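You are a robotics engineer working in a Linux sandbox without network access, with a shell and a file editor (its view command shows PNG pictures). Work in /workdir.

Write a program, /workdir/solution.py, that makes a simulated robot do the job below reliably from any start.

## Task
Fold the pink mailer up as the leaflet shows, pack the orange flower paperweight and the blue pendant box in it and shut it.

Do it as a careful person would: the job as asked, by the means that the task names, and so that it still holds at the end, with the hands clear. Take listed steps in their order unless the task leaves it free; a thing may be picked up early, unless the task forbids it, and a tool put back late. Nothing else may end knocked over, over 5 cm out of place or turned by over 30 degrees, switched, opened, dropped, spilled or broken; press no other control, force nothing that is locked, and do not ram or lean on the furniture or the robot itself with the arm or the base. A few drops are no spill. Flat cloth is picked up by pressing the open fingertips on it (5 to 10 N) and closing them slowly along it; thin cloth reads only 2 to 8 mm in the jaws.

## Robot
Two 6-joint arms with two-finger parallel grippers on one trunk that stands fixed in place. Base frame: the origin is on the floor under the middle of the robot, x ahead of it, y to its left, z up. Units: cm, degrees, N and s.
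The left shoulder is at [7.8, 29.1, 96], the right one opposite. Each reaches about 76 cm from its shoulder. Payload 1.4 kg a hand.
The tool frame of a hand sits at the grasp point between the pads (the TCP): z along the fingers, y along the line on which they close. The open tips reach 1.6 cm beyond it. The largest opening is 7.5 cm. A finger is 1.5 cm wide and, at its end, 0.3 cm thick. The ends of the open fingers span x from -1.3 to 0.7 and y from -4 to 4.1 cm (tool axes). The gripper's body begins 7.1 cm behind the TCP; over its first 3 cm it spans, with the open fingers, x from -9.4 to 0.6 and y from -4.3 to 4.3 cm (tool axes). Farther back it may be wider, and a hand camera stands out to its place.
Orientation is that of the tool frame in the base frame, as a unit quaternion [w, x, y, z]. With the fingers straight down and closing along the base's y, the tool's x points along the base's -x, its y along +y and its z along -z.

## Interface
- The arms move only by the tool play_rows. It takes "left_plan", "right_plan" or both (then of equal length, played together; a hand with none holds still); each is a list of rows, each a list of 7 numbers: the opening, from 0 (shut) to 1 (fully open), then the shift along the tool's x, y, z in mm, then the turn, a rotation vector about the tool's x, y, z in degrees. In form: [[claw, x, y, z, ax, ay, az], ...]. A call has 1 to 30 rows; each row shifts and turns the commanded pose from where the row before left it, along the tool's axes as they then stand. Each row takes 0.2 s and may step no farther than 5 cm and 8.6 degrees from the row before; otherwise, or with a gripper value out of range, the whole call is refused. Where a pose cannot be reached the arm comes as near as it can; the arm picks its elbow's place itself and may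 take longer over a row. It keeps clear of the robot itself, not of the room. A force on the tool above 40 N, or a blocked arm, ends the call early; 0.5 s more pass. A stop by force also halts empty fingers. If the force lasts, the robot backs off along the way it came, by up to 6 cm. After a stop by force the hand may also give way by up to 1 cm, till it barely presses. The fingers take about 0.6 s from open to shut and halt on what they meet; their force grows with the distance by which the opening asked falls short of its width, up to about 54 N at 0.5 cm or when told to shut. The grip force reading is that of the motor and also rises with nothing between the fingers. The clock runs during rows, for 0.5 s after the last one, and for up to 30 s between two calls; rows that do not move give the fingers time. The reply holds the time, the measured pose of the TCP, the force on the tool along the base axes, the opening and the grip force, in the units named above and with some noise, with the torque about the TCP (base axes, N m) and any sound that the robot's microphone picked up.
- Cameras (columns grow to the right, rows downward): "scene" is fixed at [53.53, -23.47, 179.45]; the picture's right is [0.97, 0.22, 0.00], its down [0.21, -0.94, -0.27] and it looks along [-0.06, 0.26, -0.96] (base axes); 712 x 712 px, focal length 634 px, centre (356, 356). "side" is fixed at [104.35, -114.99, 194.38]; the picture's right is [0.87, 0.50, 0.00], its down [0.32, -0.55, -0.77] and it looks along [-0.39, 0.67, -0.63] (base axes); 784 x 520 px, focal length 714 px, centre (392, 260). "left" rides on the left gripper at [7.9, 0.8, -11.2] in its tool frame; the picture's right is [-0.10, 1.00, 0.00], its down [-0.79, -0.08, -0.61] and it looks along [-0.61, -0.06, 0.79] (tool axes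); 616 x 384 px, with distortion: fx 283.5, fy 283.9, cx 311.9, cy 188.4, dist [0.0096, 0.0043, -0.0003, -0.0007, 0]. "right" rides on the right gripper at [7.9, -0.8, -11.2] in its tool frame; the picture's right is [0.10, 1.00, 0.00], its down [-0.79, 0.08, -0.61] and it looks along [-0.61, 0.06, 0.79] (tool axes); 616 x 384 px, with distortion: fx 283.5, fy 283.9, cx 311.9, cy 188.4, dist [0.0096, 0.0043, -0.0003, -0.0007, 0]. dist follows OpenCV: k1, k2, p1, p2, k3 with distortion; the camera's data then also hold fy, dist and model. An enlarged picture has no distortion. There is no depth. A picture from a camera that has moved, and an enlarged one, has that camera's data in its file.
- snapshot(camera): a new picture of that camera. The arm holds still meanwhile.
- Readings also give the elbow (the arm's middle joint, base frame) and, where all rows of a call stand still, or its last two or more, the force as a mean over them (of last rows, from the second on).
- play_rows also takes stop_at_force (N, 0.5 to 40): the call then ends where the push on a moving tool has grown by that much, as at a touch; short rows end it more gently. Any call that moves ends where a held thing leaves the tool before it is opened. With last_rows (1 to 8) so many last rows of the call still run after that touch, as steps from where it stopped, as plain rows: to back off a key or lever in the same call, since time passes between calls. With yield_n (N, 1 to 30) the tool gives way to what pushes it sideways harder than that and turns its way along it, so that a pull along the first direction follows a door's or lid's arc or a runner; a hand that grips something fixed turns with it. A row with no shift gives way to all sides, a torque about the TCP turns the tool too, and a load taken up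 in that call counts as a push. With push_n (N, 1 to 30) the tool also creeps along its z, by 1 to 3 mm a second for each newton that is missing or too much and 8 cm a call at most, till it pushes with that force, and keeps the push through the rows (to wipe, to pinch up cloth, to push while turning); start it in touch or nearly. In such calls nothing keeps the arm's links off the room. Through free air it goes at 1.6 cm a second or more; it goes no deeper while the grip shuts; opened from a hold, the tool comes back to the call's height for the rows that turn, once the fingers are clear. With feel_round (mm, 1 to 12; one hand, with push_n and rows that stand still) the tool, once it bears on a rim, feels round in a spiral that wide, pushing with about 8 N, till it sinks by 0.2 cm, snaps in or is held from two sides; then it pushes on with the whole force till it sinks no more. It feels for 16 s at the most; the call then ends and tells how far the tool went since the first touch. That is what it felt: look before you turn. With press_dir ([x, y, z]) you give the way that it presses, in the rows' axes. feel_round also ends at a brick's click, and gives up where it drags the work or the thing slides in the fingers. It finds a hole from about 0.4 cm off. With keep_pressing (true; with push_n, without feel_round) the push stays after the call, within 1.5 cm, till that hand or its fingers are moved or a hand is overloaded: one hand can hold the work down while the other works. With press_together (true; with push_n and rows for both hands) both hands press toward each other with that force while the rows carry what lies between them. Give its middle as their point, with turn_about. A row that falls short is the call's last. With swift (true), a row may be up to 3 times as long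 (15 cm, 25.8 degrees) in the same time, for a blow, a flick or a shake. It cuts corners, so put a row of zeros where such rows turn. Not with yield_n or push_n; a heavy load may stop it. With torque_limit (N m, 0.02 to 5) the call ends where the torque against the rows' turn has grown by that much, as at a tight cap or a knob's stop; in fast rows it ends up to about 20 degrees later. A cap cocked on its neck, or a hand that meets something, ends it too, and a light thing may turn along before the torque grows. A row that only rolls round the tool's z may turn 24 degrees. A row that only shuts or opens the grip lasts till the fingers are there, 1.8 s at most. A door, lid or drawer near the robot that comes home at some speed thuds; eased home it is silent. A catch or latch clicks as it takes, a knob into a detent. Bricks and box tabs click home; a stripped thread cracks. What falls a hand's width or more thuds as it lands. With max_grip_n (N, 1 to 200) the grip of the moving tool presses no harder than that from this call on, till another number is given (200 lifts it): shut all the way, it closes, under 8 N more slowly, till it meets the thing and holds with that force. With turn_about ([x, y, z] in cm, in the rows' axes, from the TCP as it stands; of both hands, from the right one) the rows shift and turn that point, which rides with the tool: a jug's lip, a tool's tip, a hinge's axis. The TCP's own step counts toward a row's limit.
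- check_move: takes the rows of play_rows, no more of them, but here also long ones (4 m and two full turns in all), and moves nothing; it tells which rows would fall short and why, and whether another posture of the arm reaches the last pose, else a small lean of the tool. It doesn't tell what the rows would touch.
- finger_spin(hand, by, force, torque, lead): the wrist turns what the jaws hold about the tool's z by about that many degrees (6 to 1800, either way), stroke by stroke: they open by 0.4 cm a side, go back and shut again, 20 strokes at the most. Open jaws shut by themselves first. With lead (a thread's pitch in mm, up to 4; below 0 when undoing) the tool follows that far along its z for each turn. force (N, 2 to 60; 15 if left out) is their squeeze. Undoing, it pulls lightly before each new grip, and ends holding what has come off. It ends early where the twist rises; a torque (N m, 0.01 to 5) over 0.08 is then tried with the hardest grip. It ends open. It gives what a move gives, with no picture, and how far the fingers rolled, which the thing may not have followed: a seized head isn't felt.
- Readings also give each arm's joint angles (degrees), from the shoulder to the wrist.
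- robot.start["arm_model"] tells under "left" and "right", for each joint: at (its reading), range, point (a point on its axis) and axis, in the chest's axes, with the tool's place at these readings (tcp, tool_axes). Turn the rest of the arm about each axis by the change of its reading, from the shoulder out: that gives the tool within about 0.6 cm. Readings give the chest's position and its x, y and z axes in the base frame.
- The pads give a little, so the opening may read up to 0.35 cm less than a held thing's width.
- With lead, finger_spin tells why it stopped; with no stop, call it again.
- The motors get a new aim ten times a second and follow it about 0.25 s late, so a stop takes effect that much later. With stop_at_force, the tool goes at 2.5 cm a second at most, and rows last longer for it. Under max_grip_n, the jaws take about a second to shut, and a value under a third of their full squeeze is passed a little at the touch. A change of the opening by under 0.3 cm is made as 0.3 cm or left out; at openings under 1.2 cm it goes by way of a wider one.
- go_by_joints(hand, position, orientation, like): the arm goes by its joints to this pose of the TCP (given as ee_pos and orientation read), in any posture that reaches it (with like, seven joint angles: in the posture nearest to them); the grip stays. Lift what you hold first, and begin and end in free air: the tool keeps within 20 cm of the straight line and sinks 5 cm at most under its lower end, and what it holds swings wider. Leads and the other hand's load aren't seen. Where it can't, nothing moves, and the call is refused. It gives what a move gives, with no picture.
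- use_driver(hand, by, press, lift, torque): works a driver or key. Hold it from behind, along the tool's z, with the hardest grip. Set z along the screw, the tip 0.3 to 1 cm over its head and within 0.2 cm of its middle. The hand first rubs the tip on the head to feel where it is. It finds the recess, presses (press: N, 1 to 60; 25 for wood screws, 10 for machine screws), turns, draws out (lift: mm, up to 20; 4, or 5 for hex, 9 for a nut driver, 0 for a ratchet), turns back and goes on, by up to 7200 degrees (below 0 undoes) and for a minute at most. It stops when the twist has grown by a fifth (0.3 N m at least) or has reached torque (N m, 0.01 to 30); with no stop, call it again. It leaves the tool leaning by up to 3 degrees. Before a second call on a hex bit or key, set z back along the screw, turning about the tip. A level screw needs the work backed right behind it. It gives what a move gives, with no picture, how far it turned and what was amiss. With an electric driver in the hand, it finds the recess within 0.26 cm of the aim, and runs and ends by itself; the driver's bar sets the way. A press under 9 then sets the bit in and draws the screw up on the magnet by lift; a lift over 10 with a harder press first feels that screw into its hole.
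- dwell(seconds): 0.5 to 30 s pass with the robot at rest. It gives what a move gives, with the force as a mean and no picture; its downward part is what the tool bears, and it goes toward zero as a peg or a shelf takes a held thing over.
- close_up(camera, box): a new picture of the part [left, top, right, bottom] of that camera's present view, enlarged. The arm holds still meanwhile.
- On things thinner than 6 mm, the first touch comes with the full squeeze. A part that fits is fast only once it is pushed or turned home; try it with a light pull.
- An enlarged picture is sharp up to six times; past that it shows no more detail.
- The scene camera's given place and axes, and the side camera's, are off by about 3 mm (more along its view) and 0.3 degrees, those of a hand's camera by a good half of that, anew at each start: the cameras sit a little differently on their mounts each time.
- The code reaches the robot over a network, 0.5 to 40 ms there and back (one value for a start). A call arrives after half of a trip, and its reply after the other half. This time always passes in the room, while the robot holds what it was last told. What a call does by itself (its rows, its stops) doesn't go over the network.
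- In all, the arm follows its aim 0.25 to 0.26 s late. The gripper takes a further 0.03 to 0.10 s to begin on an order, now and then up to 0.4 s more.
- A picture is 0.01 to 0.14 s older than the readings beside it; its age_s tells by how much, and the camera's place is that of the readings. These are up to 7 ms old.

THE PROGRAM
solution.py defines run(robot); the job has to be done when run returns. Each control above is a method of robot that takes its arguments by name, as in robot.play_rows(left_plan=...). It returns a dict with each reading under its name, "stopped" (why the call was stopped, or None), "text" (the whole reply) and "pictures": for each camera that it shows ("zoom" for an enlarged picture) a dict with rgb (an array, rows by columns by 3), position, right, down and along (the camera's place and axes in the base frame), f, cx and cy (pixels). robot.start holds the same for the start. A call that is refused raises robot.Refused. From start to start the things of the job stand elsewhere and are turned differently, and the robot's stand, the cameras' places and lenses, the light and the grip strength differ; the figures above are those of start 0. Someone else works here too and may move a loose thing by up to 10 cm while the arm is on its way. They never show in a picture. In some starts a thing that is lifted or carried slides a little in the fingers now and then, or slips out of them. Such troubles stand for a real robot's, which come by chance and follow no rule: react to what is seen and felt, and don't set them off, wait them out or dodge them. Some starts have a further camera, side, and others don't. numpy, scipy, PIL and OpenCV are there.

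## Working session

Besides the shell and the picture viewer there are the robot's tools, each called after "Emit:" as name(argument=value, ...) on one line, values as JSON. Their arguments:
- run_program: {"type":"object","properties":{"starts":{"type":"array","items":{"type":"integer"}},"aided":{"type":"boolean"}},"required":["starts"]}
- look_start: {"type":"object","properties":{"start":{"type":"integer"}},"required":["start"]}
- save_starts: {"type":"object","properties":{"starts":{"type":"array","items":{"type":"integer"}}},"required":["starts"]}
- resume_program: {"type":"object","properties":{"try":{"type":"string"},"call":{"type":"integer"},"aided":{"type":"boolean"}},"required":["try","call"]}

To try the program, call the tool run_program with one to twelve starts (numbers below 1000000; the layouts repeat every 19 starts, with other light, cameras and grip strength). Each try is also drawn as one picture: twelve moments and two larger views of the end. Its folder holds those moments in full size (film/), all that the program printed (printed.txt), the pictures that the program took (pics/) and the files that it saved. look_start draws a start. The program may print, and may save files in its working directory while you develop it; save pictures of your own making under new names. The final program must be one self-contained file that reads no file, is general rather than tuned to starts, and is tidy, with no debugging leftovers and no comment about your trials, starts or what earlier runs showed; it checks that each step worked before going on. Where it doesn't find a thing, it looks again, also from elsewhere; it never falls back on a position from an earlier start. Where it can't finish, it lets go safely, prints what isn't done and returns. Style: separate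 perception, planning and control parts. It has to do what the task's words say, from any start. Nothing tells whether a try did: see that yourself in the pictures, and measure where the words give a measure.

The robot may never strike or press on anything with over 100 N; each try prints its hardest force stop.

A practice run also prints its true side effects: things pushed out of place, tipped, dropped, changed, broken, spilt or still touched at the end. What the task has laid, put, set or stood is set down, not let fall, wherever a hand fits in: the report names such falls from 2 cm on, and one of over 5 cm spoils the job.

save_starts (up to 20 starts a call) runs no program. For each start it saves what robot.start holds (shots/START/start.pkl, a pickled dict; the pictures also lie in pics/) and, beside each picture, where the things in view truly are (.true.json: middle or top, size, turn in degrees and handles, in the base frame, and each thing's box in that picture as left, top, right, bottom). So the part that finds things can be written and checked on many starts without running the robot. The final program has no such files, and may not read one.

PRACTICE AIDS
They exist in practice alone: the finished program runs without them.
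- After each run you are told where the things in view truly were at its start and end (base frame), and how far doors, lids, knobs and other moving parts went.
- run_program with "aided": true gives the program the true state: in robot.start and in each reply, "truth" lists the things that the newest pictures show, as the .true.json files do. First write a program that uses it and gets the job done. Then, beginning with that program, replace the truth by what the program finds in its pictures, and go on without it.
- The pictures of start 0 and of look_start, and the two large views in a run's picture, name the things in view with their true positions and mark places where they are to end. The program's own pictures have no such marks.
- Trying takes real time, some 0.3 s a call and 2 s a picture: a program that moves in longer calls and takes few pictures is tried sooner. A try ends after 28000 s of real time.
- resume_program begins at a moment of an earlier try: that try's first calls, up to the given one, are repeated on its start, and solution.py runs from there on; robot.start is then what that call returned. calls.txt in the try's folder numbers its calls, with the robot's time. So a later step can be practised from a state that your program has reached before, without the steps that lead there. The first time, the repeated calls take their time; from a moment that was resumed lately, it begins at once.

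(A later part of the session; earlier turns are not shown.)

```bash
cd /workdir && cat src/e33.py src/e34.py; cat tools/off.py
```

```text
def prop_option(j,ear,states):
    m=j.m; K='back wall'; s=1 if 'right' in ear else -1; k0=m.folds[K]; m=m.folded({ear:90}); g=lambda mm:mm.on(ear,s*11.1,7.6); T=(ear,ear.replace('back','front')); U=m.way(1,0)
    A=np.array([turn(U,l)@np.c_[np.cross(y,-Z),y,-Z] for l in range(-20,31,4) for y in(U,-U)]); up=lambda a:turn(U,a-k0)
    st=[Station(lambda R:g(m)-4.5*R[...,2],ANY,3,touching=T),Station(g(m),ANY,3,touching=T,steady=50)]
    st+=[Station(g(m.folded({K:min(a,93)})),ANY,.3,m.folded({K:min(a,90)}),T,-f*Z,50,up(a)) for a,f in(((k0+75)/2,6),(75,12),(93,15))]
    return st+[Station(g(m.folded({K:92})),ANY,.3,mm,T,-15*Z,50,up(93)) for mm in states],A
def iron_stations(m,side,v=-1):
    s=1 if side=='right' else -1; out=m.way(s,0); ax=np.cross(out,Z); O,T,I=(side+x for x in(' outer wall',' wall top',' inner wall')); TT=(O,T,I,side+' front ear',side+' back ear')
    A=lambda lean:np.array([turn(Z,w)@turn(ax,-lean)@np.c_[np.cross(y,-Z),y,-Z] for w in range(-36,37,6) for y in(out,-out)]); lk=lambda R:(R[...,0]@out/.4)**2
    S=lambda P,lean,mm,t=TT,k=3:Station(P,lk,0,mm,t,steady=k,attitudes=A(lean))
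    st=[S(m.at(s*u,v,z+.2),42,m,TT if z<1 else ()) for u,z in((21.3,2.5),(21,.15),(18.4,.15))]
    for o,t,i,r,lean in((12,8,36,2.8,45),(32,8,38,2.7,55),(55,8,36,2.6,65),(78,7,33,2.6,75),(90,10,45,2.4,80),(90,12,58,2.2,83)):
        mm=m.folded({O:o,T:t,I:i}); n=-mm.facing(I); st.append(S(lambda R,P=mm.on(I,s*(INNER_U+r),v),n=n:P+n*(CARD/2+tip_reach(R,n))[...,None],lean,mm))
    st+=[S(m.at(s*7.1,v,6.6),83,m.folded({O:90,T:17,I:75})),S(m.at(s*6.8,v,5.9),80,m.folded({O:90,T:90,I:40}))]
    return st,None
def noter(j,h):
    s=-SIDE[h]; m=j.m; O,T,I=(h+x for x in(' outer wall',' wall top',' inner wall'))
    def note(t,hand=h,cam=h):
        j.zoom(cam,m.at(s*8,0,5),6); mm=true_mailer(j.r); arm=j.body.arms[hand]
        print('  ',t,[j.r.T[x]['now'] for x in(O,T,I)],j.loc(hand),'F',arm.force@m.axes,((mm.origin-m.origin)@m.axes)[:2],mm.yaw-m.yaw)
    return note
def run(robot):
    j=begin(robot); b=j.body; j.snap('scene'); shift_by_wall(j,'left',(42,17),-90); b.rest(j.scene,'left'); j.look('shift'); mark(j,'S2')
    h='right'; hh='left'; s=1; K='back wall'; m=j.m.folded({K:90})
    st,A=iron_stations(m,h); hp,wp=pair2(j,h,st,[prop_option(j,hh+' back ear',[st[-1].mailer])],A,limit=150)
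    clamp(j,hh,hp,2,28); b.move(hh,[p.but(gap=0) for p in hp[2:5]],step=.6,swing=3); j.scene.mailer=m; j.look('propped'); d=j.m.origin-m.origin; wp=[p.but(d) for p in wp]
    b.travel(j.scene,h,wp[0]); b.move(h,wp[1:3],step=1); arm=b.arms[h]; x=np.zeros(3); note=noter(j,h)
    for k,p in enumerate(wp[3:-1]): x,n=servo(j,h,p,x,step=1,swing=4,tries=2,most=5)
    j.wp=wp; j.hp=hp; note('over'); mark(j,'UP'); p=wp[-2]
    for F,a in((6,3),(12,6),(18,9),(24,10),(28,8)):
        both(j,h,[p.but(load=m.way(-s*a,0,-F))],hh,.7); note((F,a))
    both(j,h,[wp[-1].but(load=m.way(-s*3,0,-26))],hh,.7); note('flat'); j.zoom('side',m.at(8,0,5),8) if 'side' in j.cams else 0; mark(j,'PR')
def prop_option(j,ear,states):
    m=j.m; K='back wall'; s=1 if 'right' in ear else -1; k0=m.folds[K]; m=m.folded({ear:90}); g=lambda mm:mm.on(ear,s*11.1,7.6); T=(ear,ear.replace('back','front')); U=m.way(1,0)
    A=np.array([turn(U,l)@np.c_[np.cross(y,-Z),y,-Z] for l in range(-20,31,4) for y in(U,-U)]); up=lambda a:turn(U,a-k0)
    st=[Station(lambda R:g(m)-4.5*R[...,2],ANY,3,touching=T),Station(g(m),ANY,3,touching=T,steady=50)]
    st+=[Station(g(m.folded({K:min(a,93)})),ANY,.3,m.folded({K:min(a,90)}),T,-f*Z,50,up(a)) for a,f in(((k0+75)/2,6),(75,12),(93,15))]
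    return st+[Station(g(m.folded({K:92})),ANY,.3,mm,T,-15*Z,50,up(93)) for mm in states],A
def iron_stations(m,side,v=-1):
    s=1 if side=='right' else -1; out=m.way(s,0); ax=np.cross(out,Z); O,T,I=(side+x for x in(' outer wall',' wall top',' inner wall')); TT=(O,T,I,side+' front ear',side+' back ear')
    A=lambda lean:np.array([turn(Z,w)@turn(ax,-lean)@np.c_[np.cross(y,-Z),y,-Z] for w in range(-36,37,6) for y in(out,-out)]); lk=lambda R:(R[...,0]@out/.4)**2
    S=lambda P,lean,mm,t=TT,k=3:Station(P,lk,0,mm,t,steady=k,attitudes=A(lean))
    st=[S(m.at(s*u,v,z+.2),42,m,TT if z<1 else ()) for u,z in((21.3,2.5),(21,.15),(18.4,.15))]
    for o,t,i,r,lean in((12,8,36,2.8,45),(32,8,38,2.7,55),(55,8,36,2.6,65),(78,7,33,2.6,75),(90,10,45,2.4,80),(90,12,58,2.2,83)):
        mm=m.folded({O:o,T:t,I:i}); n=-mm.facing(I); st.append(S(lambda R,P=mm.on(I,s*(INNER_U+r),v),n=n:P+n*(CARD/2+tip_reach(R,n))[...,None],lean,mm))
    st+=[S(m.at(s*7.1,v,6.6),83,m.folded({O:90,T:17,I:75})),S(m.at(s*6.8,v,5.9),80,m.folded({O:90,T:90,I:40}))]
    return st,None
def noter(j,h):
    s=-SIDE[h]; m=j.m; O,T,I=(h+x for x in(' outer wall',' wall top',' inner wall'))
    def note(t,hand=h,cam=h):
        j.zoom(cam,m.at(s*8,0,5),6); mm=true_mailer(j.r); arm=j.body.arms[hand]
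        print('  ',t,[j.r.T[x]['now'] for x in(O,T,I)],j.loc(hand),'F',arm.force@m.axes,((mm.origin-m.origin)@m.axes)[:2],mm.yaw-m.yaw)
    return note

def seat(j,h,note,v=1.2):
    """h presses the knuckle; the other hand pushes the inner wall home"""
    b=j.body; hh=OTHER[h]; s=-SIDE[h]; O,T,I=(h+x for x in(' outer wall',' wall top',' inner wall')); m=j.m.folded({O:90,T:90,I:36}); j.scene.mailer=m
    lk=lambda R:(degs(-R[...,2],unit(m.way(-s*.8,-.2,1)))/20)**2
    S=lambda u,z,i,t:Station(m.at(s*u,v,z),lk,0,m.folded({I:i}),t,steady=20)
    st=[S(-.5,6,36,()),S(2.5,3,36,(I,)),S(4.6,2.6,40,(I,)),S(6.2,1.9,63,(I,)),S(7.5,1.8,90,(I,h+' back ear',h+' front ear'))]; wp=j.plan(hh,st)
    b.travel(j.scene,hh,wp[0]); b.move(hh,wp[1:3],step=1); note('near',hh,hh)
    b.move(hh,wp[3:],step=.6); note('at',hh,hh)
    b.move(hh,[wp[-1].but(load=m.way(s*4,0))]); a=b.arms[h].aim
    for N in(14,9,5,10,16,22,28):
        b.move(h,[a.but(load=m.way(-s*5,0,-N))]); note(N,hh,hh); print('      K',j.r.T['back wall']['now'],j.loc(h))
    b.move(hh,[wp[-1],wp[-2],wp[1]],step=1); note('off',hh,hh); return wp
def unpress(j,h):
    b=j.body; a=b.arms[h].aim.but(load=NO_LOAD); b.move(h,[a,a.but(2*Z),a.but(3*Z-4*a.R[:,2])],step=1)
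def run(robot):
    j=begin(robot); b=j.body; h='right'; hh='left'; note=noter(j,h)
    unclamp(j,hh,j.hp); b.move(hh,[b.arms[hh].aim.but(3*Z)]); j.sync('released',(0,3,4),14); wp=seat(j,h,note); unpress(j,h); note('free',hh,hh); b.move(hh,[wp[0]]); j.scene.mailer=j.m.folded({'right inner wall':90}); b.rest(j.scene,h); b.rest(j.scene,hh); j.look('rolled'); mark(j,'R1')
"""offline: exec solution.py with a kinematic stand-in robot"""
import pickle,sys,numpy as np,time,os
os.chdir('/tmp'); G={'__name__':'sol'}
import types; mod=types.ModuleType('sol'); sys.modules['sol']=mod; G=mod.__dict__
exec(compile(open('/workdir/solution.py').read(),'solution.py','exec'),G)
class Fake:
    Refused=RuntimeError
    def __init__(s): s.start=pickle.load(open('/workdir/shots/9/start.pkl','rb')); s.start['truth']=[]
    def __getattr__(s,n):
        def f(**kw):
            for h in('left','right'):
                if h+'_plan' in kw: assert 0<len(kw[h+'_plan'])<=30
            return {'stopped':None,'text':'','pictures':{**s.start['pictures'],'zoom':s.start['pictures']['scene']}}
        return f
def play(self,plans,**o):
    for h in plans:
        a=self.arms[h]; a.read_joints=a.aim_joints-a.offset; a.read_pose=G['forward'](h,a.read_joints)
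    return True
G['Body'].play=play
if 'Lab' in G: G['Lab'].look=lambda s,*a,**k:None
if __name__=='__main__':
    t=time.time(); G['run'](Fake()); print('cpu',round(time.time()-t,1))
```

View /workdir/pics/leaf.png

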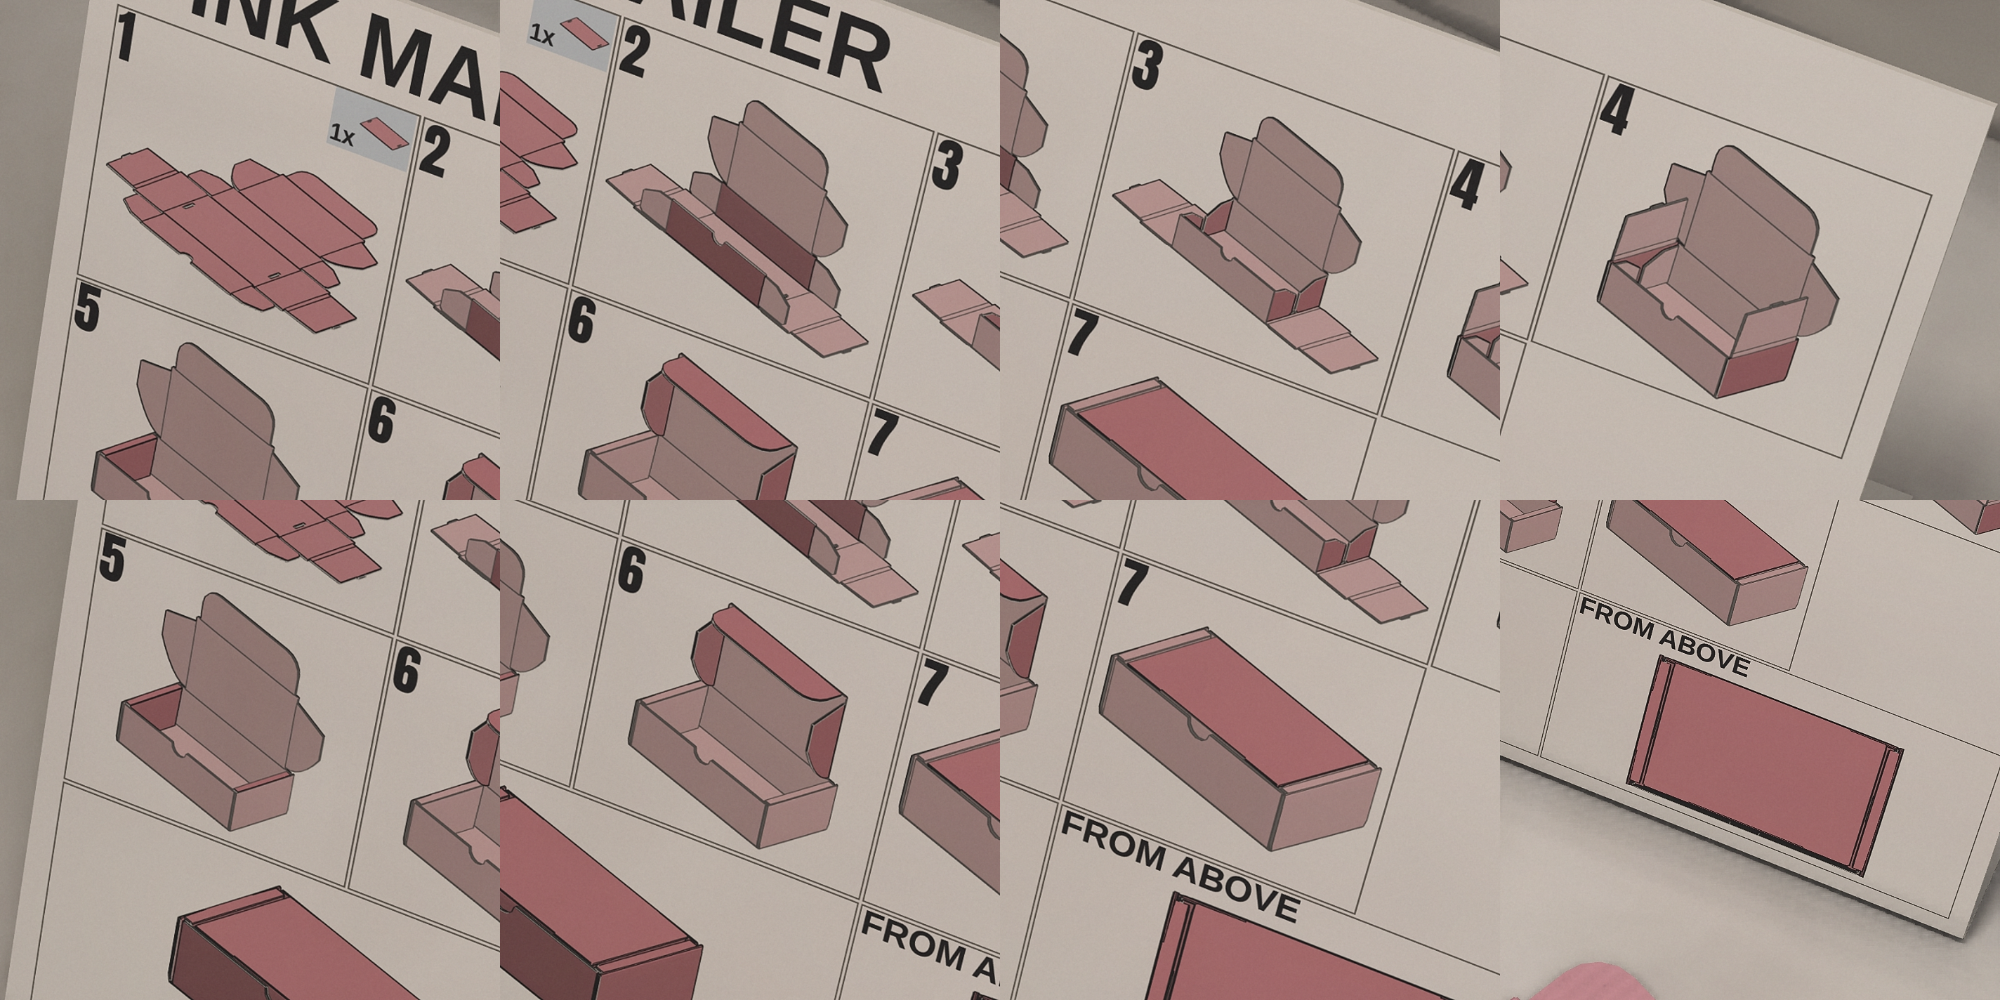

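```bash
cd /workdir && grep -n "^def \|^class \|^    def " src/x_lab.py | cut -c1-150; cat runs/057_start9/printed.txt | tail -40
```

```text
2:def proj(p,P):
5:def undist(p):
9:def pinkness(rgb):
11:def moved(p,x,c):
13:def flat_samples():
25:def fit_flat(p,Mp,MR,c,x0=None):
42:def degs(a,b): return np.degrees(np.arccos(np.clip((a*b).sum(-1),-1,1)))
43:def lean_cost(way,width): return lambda R:(degs(-R[...,2],unit(way))/width)**2
44:class Lab:
45:    def __init__(s,robot):
48:    def m(s): return s.scene.mailer
50:    def r(s): return s.body.robot
51:    def snap(s,cam): s.cams[cam]=s.r.snapshot(camera=cam)['pictures'][cam]; return s.cams[cam]
52:    def zoom(s,cam,P,half):
59:    def sync(s,tag='',P=None,half=20,cam='scene'):
62:    def look(s,tag='',P=(0,3,3),half=22): s.scene.mailer=s.sync(tag,P,half)
63:    def loc(s,h): return (s.body.arms[h].tip-s.m.origin)@s.m.axes
64:    def show(s,h,tag=''):
66:    def descr(s,poses):
71:    def plan(s,h,stations,**kw):
73:    def calib(s,h):
81:    def drag(s,h,uv,xy,yaw,N=6,gap=7):
89:def begin(robot): return Lab(robot) if STATE is None else restore(robot)
90:def hold_plan(j,h,points,other,gap=0,touching=('base',)):
97:def hold(j,h,poses,N=12):
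99:def unhold(j,h):
101:def both(j,h,poses,hh,react,**kw):
109:def upright(width=35): return lambda R:(degs(-R[...,2],Z)/width)**2
110:def over(x,lim,width): return (np.maximum(x-lim,0)/width)**2
111:def elev(R,way): return np.degrees(np.arcsin(np.clip(-R[...,2]@way,-1,1)))
112:def lift_attitudes(d,tilts=(4,8),turns=(0,)):
114:def face_liking(n,least=12):
116:def on_face(P,n,off=0): return lambda R:P+n*(CARD/2+off+tip_reach(R,n))[...,None]
117:def sweep_stations(m,panel,u,v,angles,**kw):
123:def pair(j,h,stations,points,states,gap=0,attitudes=None,hold_on=('base',)):
133:def fnote(j,h,E,d,panel,t):
135:def lift_stations(m,panel,u,v,gap=5,tilt=10):
139:def do_lift(j,h,wp,panel,u,v,r,top=54,G=4,ff=6,da=3,log=False):
149:def give(arm,way):
152:def follow(j,h,poses,ways,force=1.,most=9,tol=.3,log=None,step=.8):
160:def wedge_stations(m,wall,s,angles=(30,60,90,120,145,164),u=6.5):
170:def release(j,h,up=3): unhold(j,h)
171:def grip_attitudes(n,spread=60,slack=(0,)):
178:def shift_by_wall(j,h,xy,yaw):
186:def straddle_plan(j,h,panel,u,v,top=32,g=7.4):
194:def straddle(j,h,panel,u,v,top=32,N=22,G=13,da=2.5,log=True,hold_s=3):
196:    def note(t):
201:    def at(a,share=1):
207:def k1_stations(m,s,angles):
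215:def k2_stations(m,u,angles):
220:def why(j,h,stations,attitudes=None,other=None):
228:def ear_stations(m,ear,angles):
236:def sweep(j,h,stations,points,states,panel,angles,first,N=18,force=1.5,most=4,wait=10,back=None,log=(),**kw):
243:def do_F(j,h='left',top=151,u=-2.5):
251:def do_K(j,h='left',top=97,log=()):
254:def do_ear(j,ear,top=152,log=()):
258:def against(mm,panel,u,v,give=.5,extra=(),**kw):
260:    def off(R):
268:def ear_stations(m,ear,angles):
273:def k1_stations(m,s,angles):
282:def do_K(j,h='left',top=97,log=()):
285:def k1_stations(m,s,angles):
294:def pair(j,h,stations,points,states,gap=0,attitudes=None,hold_on=('base',),hold_like=ANY,limit=60):
304:def do_K2(j,h='left',top=150,log=()):
312:def ear_stations(m,ear,angles):
317:def do_K(j,h='left',top=150,log=()):
331:def press_options(j,points,states,gap=0,on=('base',)):
334:def clamp_options(j,panel,uvs,states,m=None,out=4.5,open_gap=3,on=()):
337:def pair2(j,h,stations,options,attitudes=None,limit=60):
345:def clamp(j,h,P,N=3,G=25):
347:def unclamp(j,h,P):
349:def ear_stations(m,ear,angles):
354:def do_ear(j,ear,top=152,log=()):
365:def ear_approach(m,ear,f):
368:def do_ear(j,ear,top=152,log=()):
382:def roll_stations(m,side,v=-1,r=3.3):
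394:def prop_option(j,ear,states):
400:def do_roll(j,h,prop,log=True):
416:def compliance(arm):
418:def servo(j,h,p,extra,most=9,tol=.3,tries=3,react=1,**kw):
429:def roll_stations(m,side,v=0,mA=None):
441:def prop_option(j,ear,states):
447:def do_roll(j,h,prop,log=True):
465:def both(j,h,poses,hh,react,**kw):
475:def prop_option(j,ear,states):
481:def do_roll(j,h,prop,log=True):
496:def finish_roll(j,h,prop,G=8):
released | moved [-0.  -0.1] 0.0 tilt 0 FW=87 BW=84 RFE=91 RBE=90 ROW=90 RWT=92 RIW=36 LFE=81 LBE=90 LIW=22 LLW=27
plan left 112.2 48@-116/x-80 48@-116/x-80 48@-129/x-79 48@-129/x-79 48@-129/x-79
   near [90.5, 91.9, 38.3] [4.28 1.67 2.74] F [ 0.02 -5.2   3.2 ] [-0.  -0.1] 0.0
   at [90.4, 92.5, 67.2] [6.8  1.38 1.68] F [-5.45 -4.11  5.8 ] [-0.  -0.1] 0.0
   14 [90.1, 92.4, 67.7] [6.97 1.34 1.76] F [-6.34 -3.78  1.3 ] [-0.  -0.1] 0.0
      K 84.5 [ 6.   -1.15  4.84]
   9 [90.0, 92.4, 67.9] [7.01 1.34 1.76] F [-6.29 -2.58  1.9 ] [-0.  -0.1] 0.0
      K 84.5 [ 6.01 -1.16  5.03]
   5 [88.5, 90.6, 64.2] [7.71 1.19 2.05] F [-6.2  -2.69  2.6 ] [1.11 0.26] -3.0
      K 83.8 [ 6.   -1.21  5.33]
   10 [88.5, 90.6, 64.0] [7.8  1.14 2.08] F [-4.17 -1.96  0.9 ] [1.21 0.36] -3.0
      K 83.7 [ 6.08 -1.27  5.02]
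   16 [88.5, 90.7, 64.0] [7.81 1.14 2.09] F [-5.67 -1.9   0.9 ] [1.21 0.36] -3.0
      K 83.7 [ 6.13 -1.37  4.73]
   22 [88.5, 90.9, 63.7] [7.82 1.14 2.09] F [-4.91 -2.93  0.8 ] [1.21 0.36] -3.0
      K 83.7 [ 6.26 -1.59  4.37]
   28 [88.5, 91.0, 63.7] [7.82 1.14 2.09] F [-5.02 -3.43  0.1 ] [1.21 0.36] -3.0
      K 83.7 [ 6.33 -1.82  3.75]
   off [88.5, 86.5, 36.6] [2.58 0.76 2.79] F [ 1.94  4.03 -4.  ] [1.21 0.36] -3.0
   free [47.4, 54.2, 36.6] [2.39 0.77 2.83] F [ 2.23  3.62 -3.9 ] [0.61 0.38] -4.0
rolled | moved [0.61 0.38] -4.0 tilt 0 FW=87 BW=56 RFE=90 RBE=88 ROW=47 RWT=54 RIW=37 LFE=81 LBE=90 LIW=22 LLW=27
MARK R1 call 354 t 0
```

```bash
cd /workdir && sed -n '1,8p;42,116p;149,206p' src/x_lab.py
```

```text
def proj(p,P):
    d=np.asarray(P,float)-p['position']; z=d@p['along']
    return np.stack([p['cx']+p['f']*(d@p['right'])/z,p['cy']+p.get('fy',p['f'])*(d@p['down'])/z],-1)
def undist(p):
    if 'dist' not in p: return p
    K=np.array([[p['f'],0,p['cx']],[0,p['fy'],p['cy']],[0,0,1]])
    return {**{k:v for k,v in p.items() if k!='dist'},'rgb':cv2.undistort(p['rgb'],K,np.array(p['dist']))}
def degs(a,b): return np.degrees(np.arccos(np.clip((a*b).sum(-1),-1,1)))
def lean_cost(way,width): return lambda R:(degs(-R[...,2],unit(way))/width)**2
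class Lab:
    def __init__(s,robot):
        s.body=Body(Counted(robot)); s.cams={k:v for k,v in robot.start['pictures'].items()}; s.scene=Scene(true_mailer(s.body.robot),{})
    @property
    def m(s): return s.scene.mailer
    @property
    def r(s): return s.body.robot
    def snap(s,cam): s.cams[cam]=s.r.snapshot(camera=cam)['pictures'][cam]; return s.cams[cam]
    def zoom(s,cam,P,half):
        c=dict(s.cams[cam])
        if cam in SIDE:
            tip,R=s.body.arms[cam].pose; y=SIDE[cam]
            c.update(position=tip+R@(np.array([7.9,.8*y,-11.2])-TIP),right=R@[-.1*y,1,0],down=R@[-.79,-.08*y,-.61],along=R@[-.61,-.06*y,.79])
        u=proj(c,P); r=half*c['f']/((np.asarray(P)-c['position'])@c['along']); H,W=c['rgb'].shape[:2]
        return s.r.close_up(camera=cam,box=[int(max(0,u[0]-r)),int(max(0,u[1]-r)),int(min(W,u[0]+r)),int(min(H,u[1]+r))])['pictures']['zoom']
    def sync(s,tag='',P=None,half=20,cam='scene'):
        if P is not None: s.zoom(cam,s.m.at(*P),half)
        t=true_mailer(s.r); print(tag,'| moved',((t.origin-s.m.origin)@s.m.axes)[:2],t.yaw-s.m.yaw,'tilt',s.r.T['pink mailer']['tilt'],short(t.folds)); return t
    def look(s,tag='',P=(0,3,3),half=22): s.scene.mailer=s.sync(tag,P,half)
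    def loc(s,h): return (s.body.arms[h].tip-s.m.origin)@s.m.axes
    def show(s,h,tag=''):
        a=s.body.arms[h]; print(tag,h,'tip',s.loc(h),'err',(a.tip-a.aim.tip)@s.m.axes,'F',a.force@s.m.axes,'gap',a.gap,a.grip)
    def descr(s,poses):
        out=[]
        for p in poses:
            f=-p.R[:,2]@s.m.axes; x=p.R[:,0]@s.m.axes; out.append(f'{degs(f,Z):.0f}@{np.degrees(np.arctan2(f[1],f[0])):.0f}/x{np.degrees(np.arctan2(x[1],x[0])):.0f}')
        return ' '.join(out)
    def plan(s,h,stations,**kw):
        c,poses,balls=Course(s.scene,h,stations,**kw).best(s.body.arms[OTHER[h]].balls(),s.body.arms[h].aim_joints); print('plan',h,round(c,1),s.descr(poses)); assert c<150; return poses
    def calib(s,h):
        A=[];y=[]; arm=s.body.arms[h]; m=s.m; home=unit((np.array([6,30*SIDE[h],0])-m.origin)*[1,1,0]); lat=np.cross(Z,home)
        for P,way,x in (((-SIDE[h]*6,2,7),Z+.3*home,home),((0,0,7),Z+.4*home+.5*lat,home-lat),((0,5,7),Z+.4*home-.5*lat,home+lat)):
            p=s.plan(h,[Station(m.at(*P),lambda R:lean_cost(way,15)(R)+(degs(R[...,0],unit(x))/40)**2)])[0]
            s.body.travel(s.scene,h,p); s.body.move(h,[p,p]); c=s.snap(h); tip=arm.read_pose[0]
            x,n,e=fit_flat(c,m.origin,m.axes,tip); J=jacobian(h,arm.read_joints); W=np.array([1,1,1,.2,.2,.2]); A.append(J*W[:,None]); y.append(x*W)
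        A=np.vstack(A);y=np.concatenate(y); q=arm.aim_joints-arm.offset; arm.offset=np.linalg.solve(A.T@A+1e-4*np.eye(6),A.T@y); print('calib',h,arm.offset,np.abs(y-A@arm.offset).max())
        arm.aim=Pose(*forward(h,q+arm.offset),arm.aim.gap)
    def drag(s,h,uv,xy,yaw,N=6,gap=7):
        m=s.m; goal=Mailer(xy,yaw,m.folds); k=np.linspace(0,1,4); ms=[Mailer(m.origin+t*(goal.origin-m.origin),m.yaw+t*(yaw-m.yaw),m.folds) for t in k]
        A=np.array([turn(Z,a)@turn(Y,t)@FINGERS_DOWN for a in range(0,360,15) for t in range(-40,41,10)]); cost=np.abs(degs(-A[...,2],Z))/30
        for mm in ms:
            R=mm.axes@A; q,sp=inverse(h,mm.at(*uv,.3),R); cost=cost+tightness((sp-7)/5)+tightness(s.scene.clearance(arm_balls(h,q,gap),mm,('base',),s.body.arms[OTHER[h]].balls()))
        a=A[cost.argmin()]; print('drag',cost.min()); P=[Pose(mm.at(*uv,.3)+Z*tip_reach(mm.axes@a,Z),mm.axes@a,gap,-N*Z) for mm in ms]
        s.body.travel(s.scene,h,P[0].but(3*Z,load=NO_LOAD)); s.body.move(h,[P[0].but(load=NO_LOAD),P[0]],step=1); s.body.move(h,P[1:],step=1,swing=3)
        s.body.move(h,[P[-1].but(load=NO_LOAD),P[-1].but(4*Z,load=NO_LOAD)],step=1.5); s.scene.mailer=goal
def begin(robot): return Lab(robot) if STATE is None else restore(robot)
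def hold_plan(j,h,points,other,gap=0,touching=('base',)):
    best=None
    for k,P in enumerate(points):
        st=[Station(lambda R,z=z:P+Z*(z+tip_reach(R,Z,gap))[...,None],lambda R:(degs(-R[...,2],Z)/35)**2+(np.abs(R[...,2,1])*gap*3)**2,gap,touching=touching,steady=9) for z in (2.5,0)]
        c=Course(j.scene,h,st).best(other,j.body.arms[h].aim_joints)
        if best is None or c[0]+.3*k<best[0]: best=(c[0]+.3*k,*c[1:])
    print('hold',h,round(best[0],1),j.descr(best[1]),(best[1][1].tip-j.m.origin)@j.m.axes); return best[1]
def hold(j,h,poses,N=12):
    j.body.travel(j.scene,h,poses[0]); j.body.move(h,[poses[1],poses[1].but(load=-N*Z)],step=1)
def unhold(j,h):
    a=j.body.arms[h].aim.but(load=NO_LOAD); j.body.move(h,[a,a.but(3*Z)],step=1.5)
def both(j,h,poses,hh,react,**kw):
    b=j.body; rows=[]; hr=[]; base=b.arms[hh].aim
    for p in poses:
        r=b.arms[h].rows_along([p],**kw); rows+=r
        L=np.r_[-react*p.load[:2],base.load[2:]]; a=b.arms[hh].aim.load
        for t in np.linspace(0,1,len(r)+1)[1:]: hr+=b.arms[hh].rows_to(base.but(load=a+t*(L-a)))
    b.play({h:rows,hh:hr})
ANY=lambda R:np.zeros(len(R))
def upright(width=35): return lambda R:(degs(-R[...,2],Z)/width)**2
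def over(x,lim,width): return (np.maximum(x-lim,0)/width)**2
def elev(R,way): return np.degrees(np.arcsin(np.clip(-R[...,2]@way,-1,1)))
def lift_attitudes(d,tilts=(4,8),turns=(0,)):
    ax=np.cross(d,Z); return np.array([turn(Z,w)@turn(ax,-t)@np.c_[x,np.cross(-Z,x),-Z] for t in tilts for w in turns for x in (ax,-ax)])
def face_liking(n,least=12):
    return lambda R:over(-elev(R,n),-least,10)+upright(50)(R)
def on_face(P,n,off=0): return lambda R:P+n*(CARD/2+off+tip_reach(R,n))[...,None]
def give(arm,way):
    q=arm.aim_joints; J=jacobian(arm.hand,q)[:3]; t=J.T@np.degrees(way)/100
    return way@J@np.degrees(t/JOINT_STIFFNESS)
def follow(j,h,poses,ways,force=1.,most=9,tol=.3,log=None,step=.8):
    b=j.body; arm=b.arms[h]
    for k,(p,n) in enumerate(zip(poses,ways)):
        for t in range(3):
            both(j,h,[p.but(load=force*n)],OTHER[h],1,step=step,swing=4); e=(p.tip-arm.tip)@n; f0=force; force=np.clip(force+.8*e/give(arm,n),0,most)
            if log: (j.zoom(*log[0]) if t==0 and not isinstance(log[0],str) else 0); print('  ',k,'f',round(f0,1),'e',round(e,2),(p.tip-arm.tip)@j.m.axes,[j.r.T[x]['now'] for x in log if isinstance(x,str)])
            if e<(tol if k==len(poses)-1 else 3*tol) or f0>=most: break
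    return force
def wedge_stations(m,wall,s,angles=(30,60,90,120,145,164),u=6.5):
    sv=1 if wall=='back wall' else -1; ear=('right ' if s>0 else 'left ')+wall.split()[0]+' ear'; d=m.way(s,0); T=(wall,ear); v=sv*8.2
    lk=lambda R:over(-elev(R,d),-47,5)+(R[:,:,0]@d/.4)**2+(R[:,2,0]/.25)**2
    low=lambda uu,z:lambda R:m.at(s*uu,v)+Z*(z+tip_reach(R,Z))[:,None]
    out=[Station(low(14.6,2),lk,touching=T),Station(low(14.2,.15),lk,touching=T,steady=30),Station(low(9,.15),lk,mailer=m.folded({ear:60}),touching=T,steady=30)]
    for a in angles:
        mm=m.folded({wall:a,ear:10 if a>100 else 45}); n=-mm.facing(wall)
        lk2=(lambda R,a=a:over(-elev(R,d),-(45 if a<45 else 30),6)+over(elev(R,m.way(0,-sv)),0,8)) if a<75 else face_liking(n,10)
        out.append(Station(on_face(mm.on(wall,s*u,sv*(8.6 if a<45 else 9.3)),n),lk2,mailer=mm,touching=T+(('lid',ear.split()[0]+' lid wing') if sv>0 else ())))
    return out
def release(j,h,up=3): unhold(j,h)
def grip_attitudes(n,spread=60,slack=(0,)):
    a=unit(np.cross(n,Z)); dn=np.cross(a,n); dn=dn*-np.sign(dn[2]); out=[]
    for e in slack:
        for phi in range(-spread,spread+1,10):
            z=dn*cos(phi)+a*sin(phi)
            for y in(n,-n): out.append(turn(a,e)@np.c_[np.cross(y,z),y,z])
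    return np.array(out)
def shift_by_wall(j,h,xy,yaw):
    b=j.body; m=j.m; p='front wall'; ms=[Mailer(m.origin+t*(np.r_[xy,TABLE]-m.origin),m.yaw+t*(yaw-m.yaw),m.folds) for t in np.linspace(0,1,4)]; best=None
    for u in(-3,3):
        g=lambda mm:mm.on(p,u,-8.3); T=(p,)
        st=[Station(g(m)+4.5*Z,upright(),3,touching=T),Station(g(m),ANY,3,touching=T,steady=30)]+[Station(g(mm),ANY,.3,mm,T,steady=30,turned=turn(Z,mm.yaw-m.yaw)) for mm in ms[1:]]
        c=Course(j.scene,h,st,grip_attitudes(m.facing(p))).best(b.arms[OTHER[h]].balls(),b.arms[h].aim_joints); best=c if best is None or c[0]<best[0] else best
    P=best[1]; print('shift',round(best[0],1),j.descr(P)); b.travel(j.scene,h,P[0]); b.move(h,[P[1]]); b.move(h,[P[1].but(gap=0)]*3,max_grip_n=20); j.show(h,'grip')
    b.move(h,[q.but(gap=0) for q in P[2:]],step=2,swing=5); b.move(h,[P[-1].but(gap=3)]*3+[P[-1].but(4.5*Z,gap=3)]); j.scene.mailer=ms[-1]
def straddle_plan(j,h,panel,u,v,top=32,g=7.4):
    m=j.m; d=m.axes@PANELS[panel][2]; ax=np.cross(d,Z); E=m.on(panel,u,v)*[1,1,0]+(TABLE+CARD)*Z; P=E-d*(g-.5)
    A=np.array([turn(d,t)@np.c_[x,np.cross(-Z,x),-Z] for t in range(-30,31,6) for x in (ax,-ax)])
    out=lambda R:R[...,1]*np.sign(R[...,1]@d)[...,None]
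    place=lambda z:lambda R:P+out(R)*g/2+Z*(z+.55*np.abs(R[...,2,0]))[...,None]
    lk=lambda R:(R[...,2,0]/.3)**2; T=tuple(PANELS)
    st=[Station(place(z),lk,g,touching=T,steady=60,turned=turn(ax,a)) for z,a in((2.5,-2.5),(0,-2.5),(0,top/2),(0,top),(3,top))]
    c,p,_=Course(j.scene,h,st,A).best(j.body.arms[OTHER[h]].balls(),j.body.arms[h].aim_joints); return c,p,P,d,ax
def straddle(j,h,panel,u,v,top=32,N=22,G=13,da=2.5,log=True,hold_s=3):
    b=j.body; arm=b.arms[h]; c,wp,P,d,ax=straddle_plan(j,h,panel,u,v,top); print('straddle',panel,h,round(c,1),j.descr(wp[1:4:2])); assert c<40
    def note(t):
        tip,R=arm.pose; o=R[:,1]*np.sign(R[:,1]@d); i=tip-o*arm.gap/2-P
        if log: print('  ',t,'inner',round(i@d,2),round(i[2],2),'roll',round(np.degrees(np.arcsin(o[2])),1),'gap',arm.gap,arm.grip,'F',round(arm.force@d,1),arm.force[2],'ang',j.r.T[panel]['now'])
    low=wp[1]; b.travel(j.scene,h,wp[0]); b.move(h,[low.but(.4*Z),low.but(load=-4*Z),low.but(load=-N*Z)],step=1); note('down')
    low=low.but(gap=0); b.move(h,[low.but(load=-N*Z)]*3,max_grip_n=G); note('shut')
    def at(a,share=1):
        T=turn(ax,a); tip=P+T@(low.tip-P); F=-N*Z; return Pose(tip,T@low.R,0,np.r_[F,share*np.cross(P-tip,F)])
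    b.move(h,[at(0,k) for k in(.3,.6,.8,1)]); note('shift')
    for part in np.array_split(np.arange(da,top+2.6,da),5 if log else 1): b.move(h,[at(a) for a in part]); note(part[-1])
    if hold_s: b.wait(hold_s)
    a=arm.aim; b.move(h,[a.but(gap=7.5)]*3,max_grip_n=200); note('open'); b.move(h,[a.but(gap=7.5,load=NO_LOAD),wp[-1].but(gap=7.5)],step=1.5); note('up'); j.scene.mailer=j.m.folded({panel:16})
```

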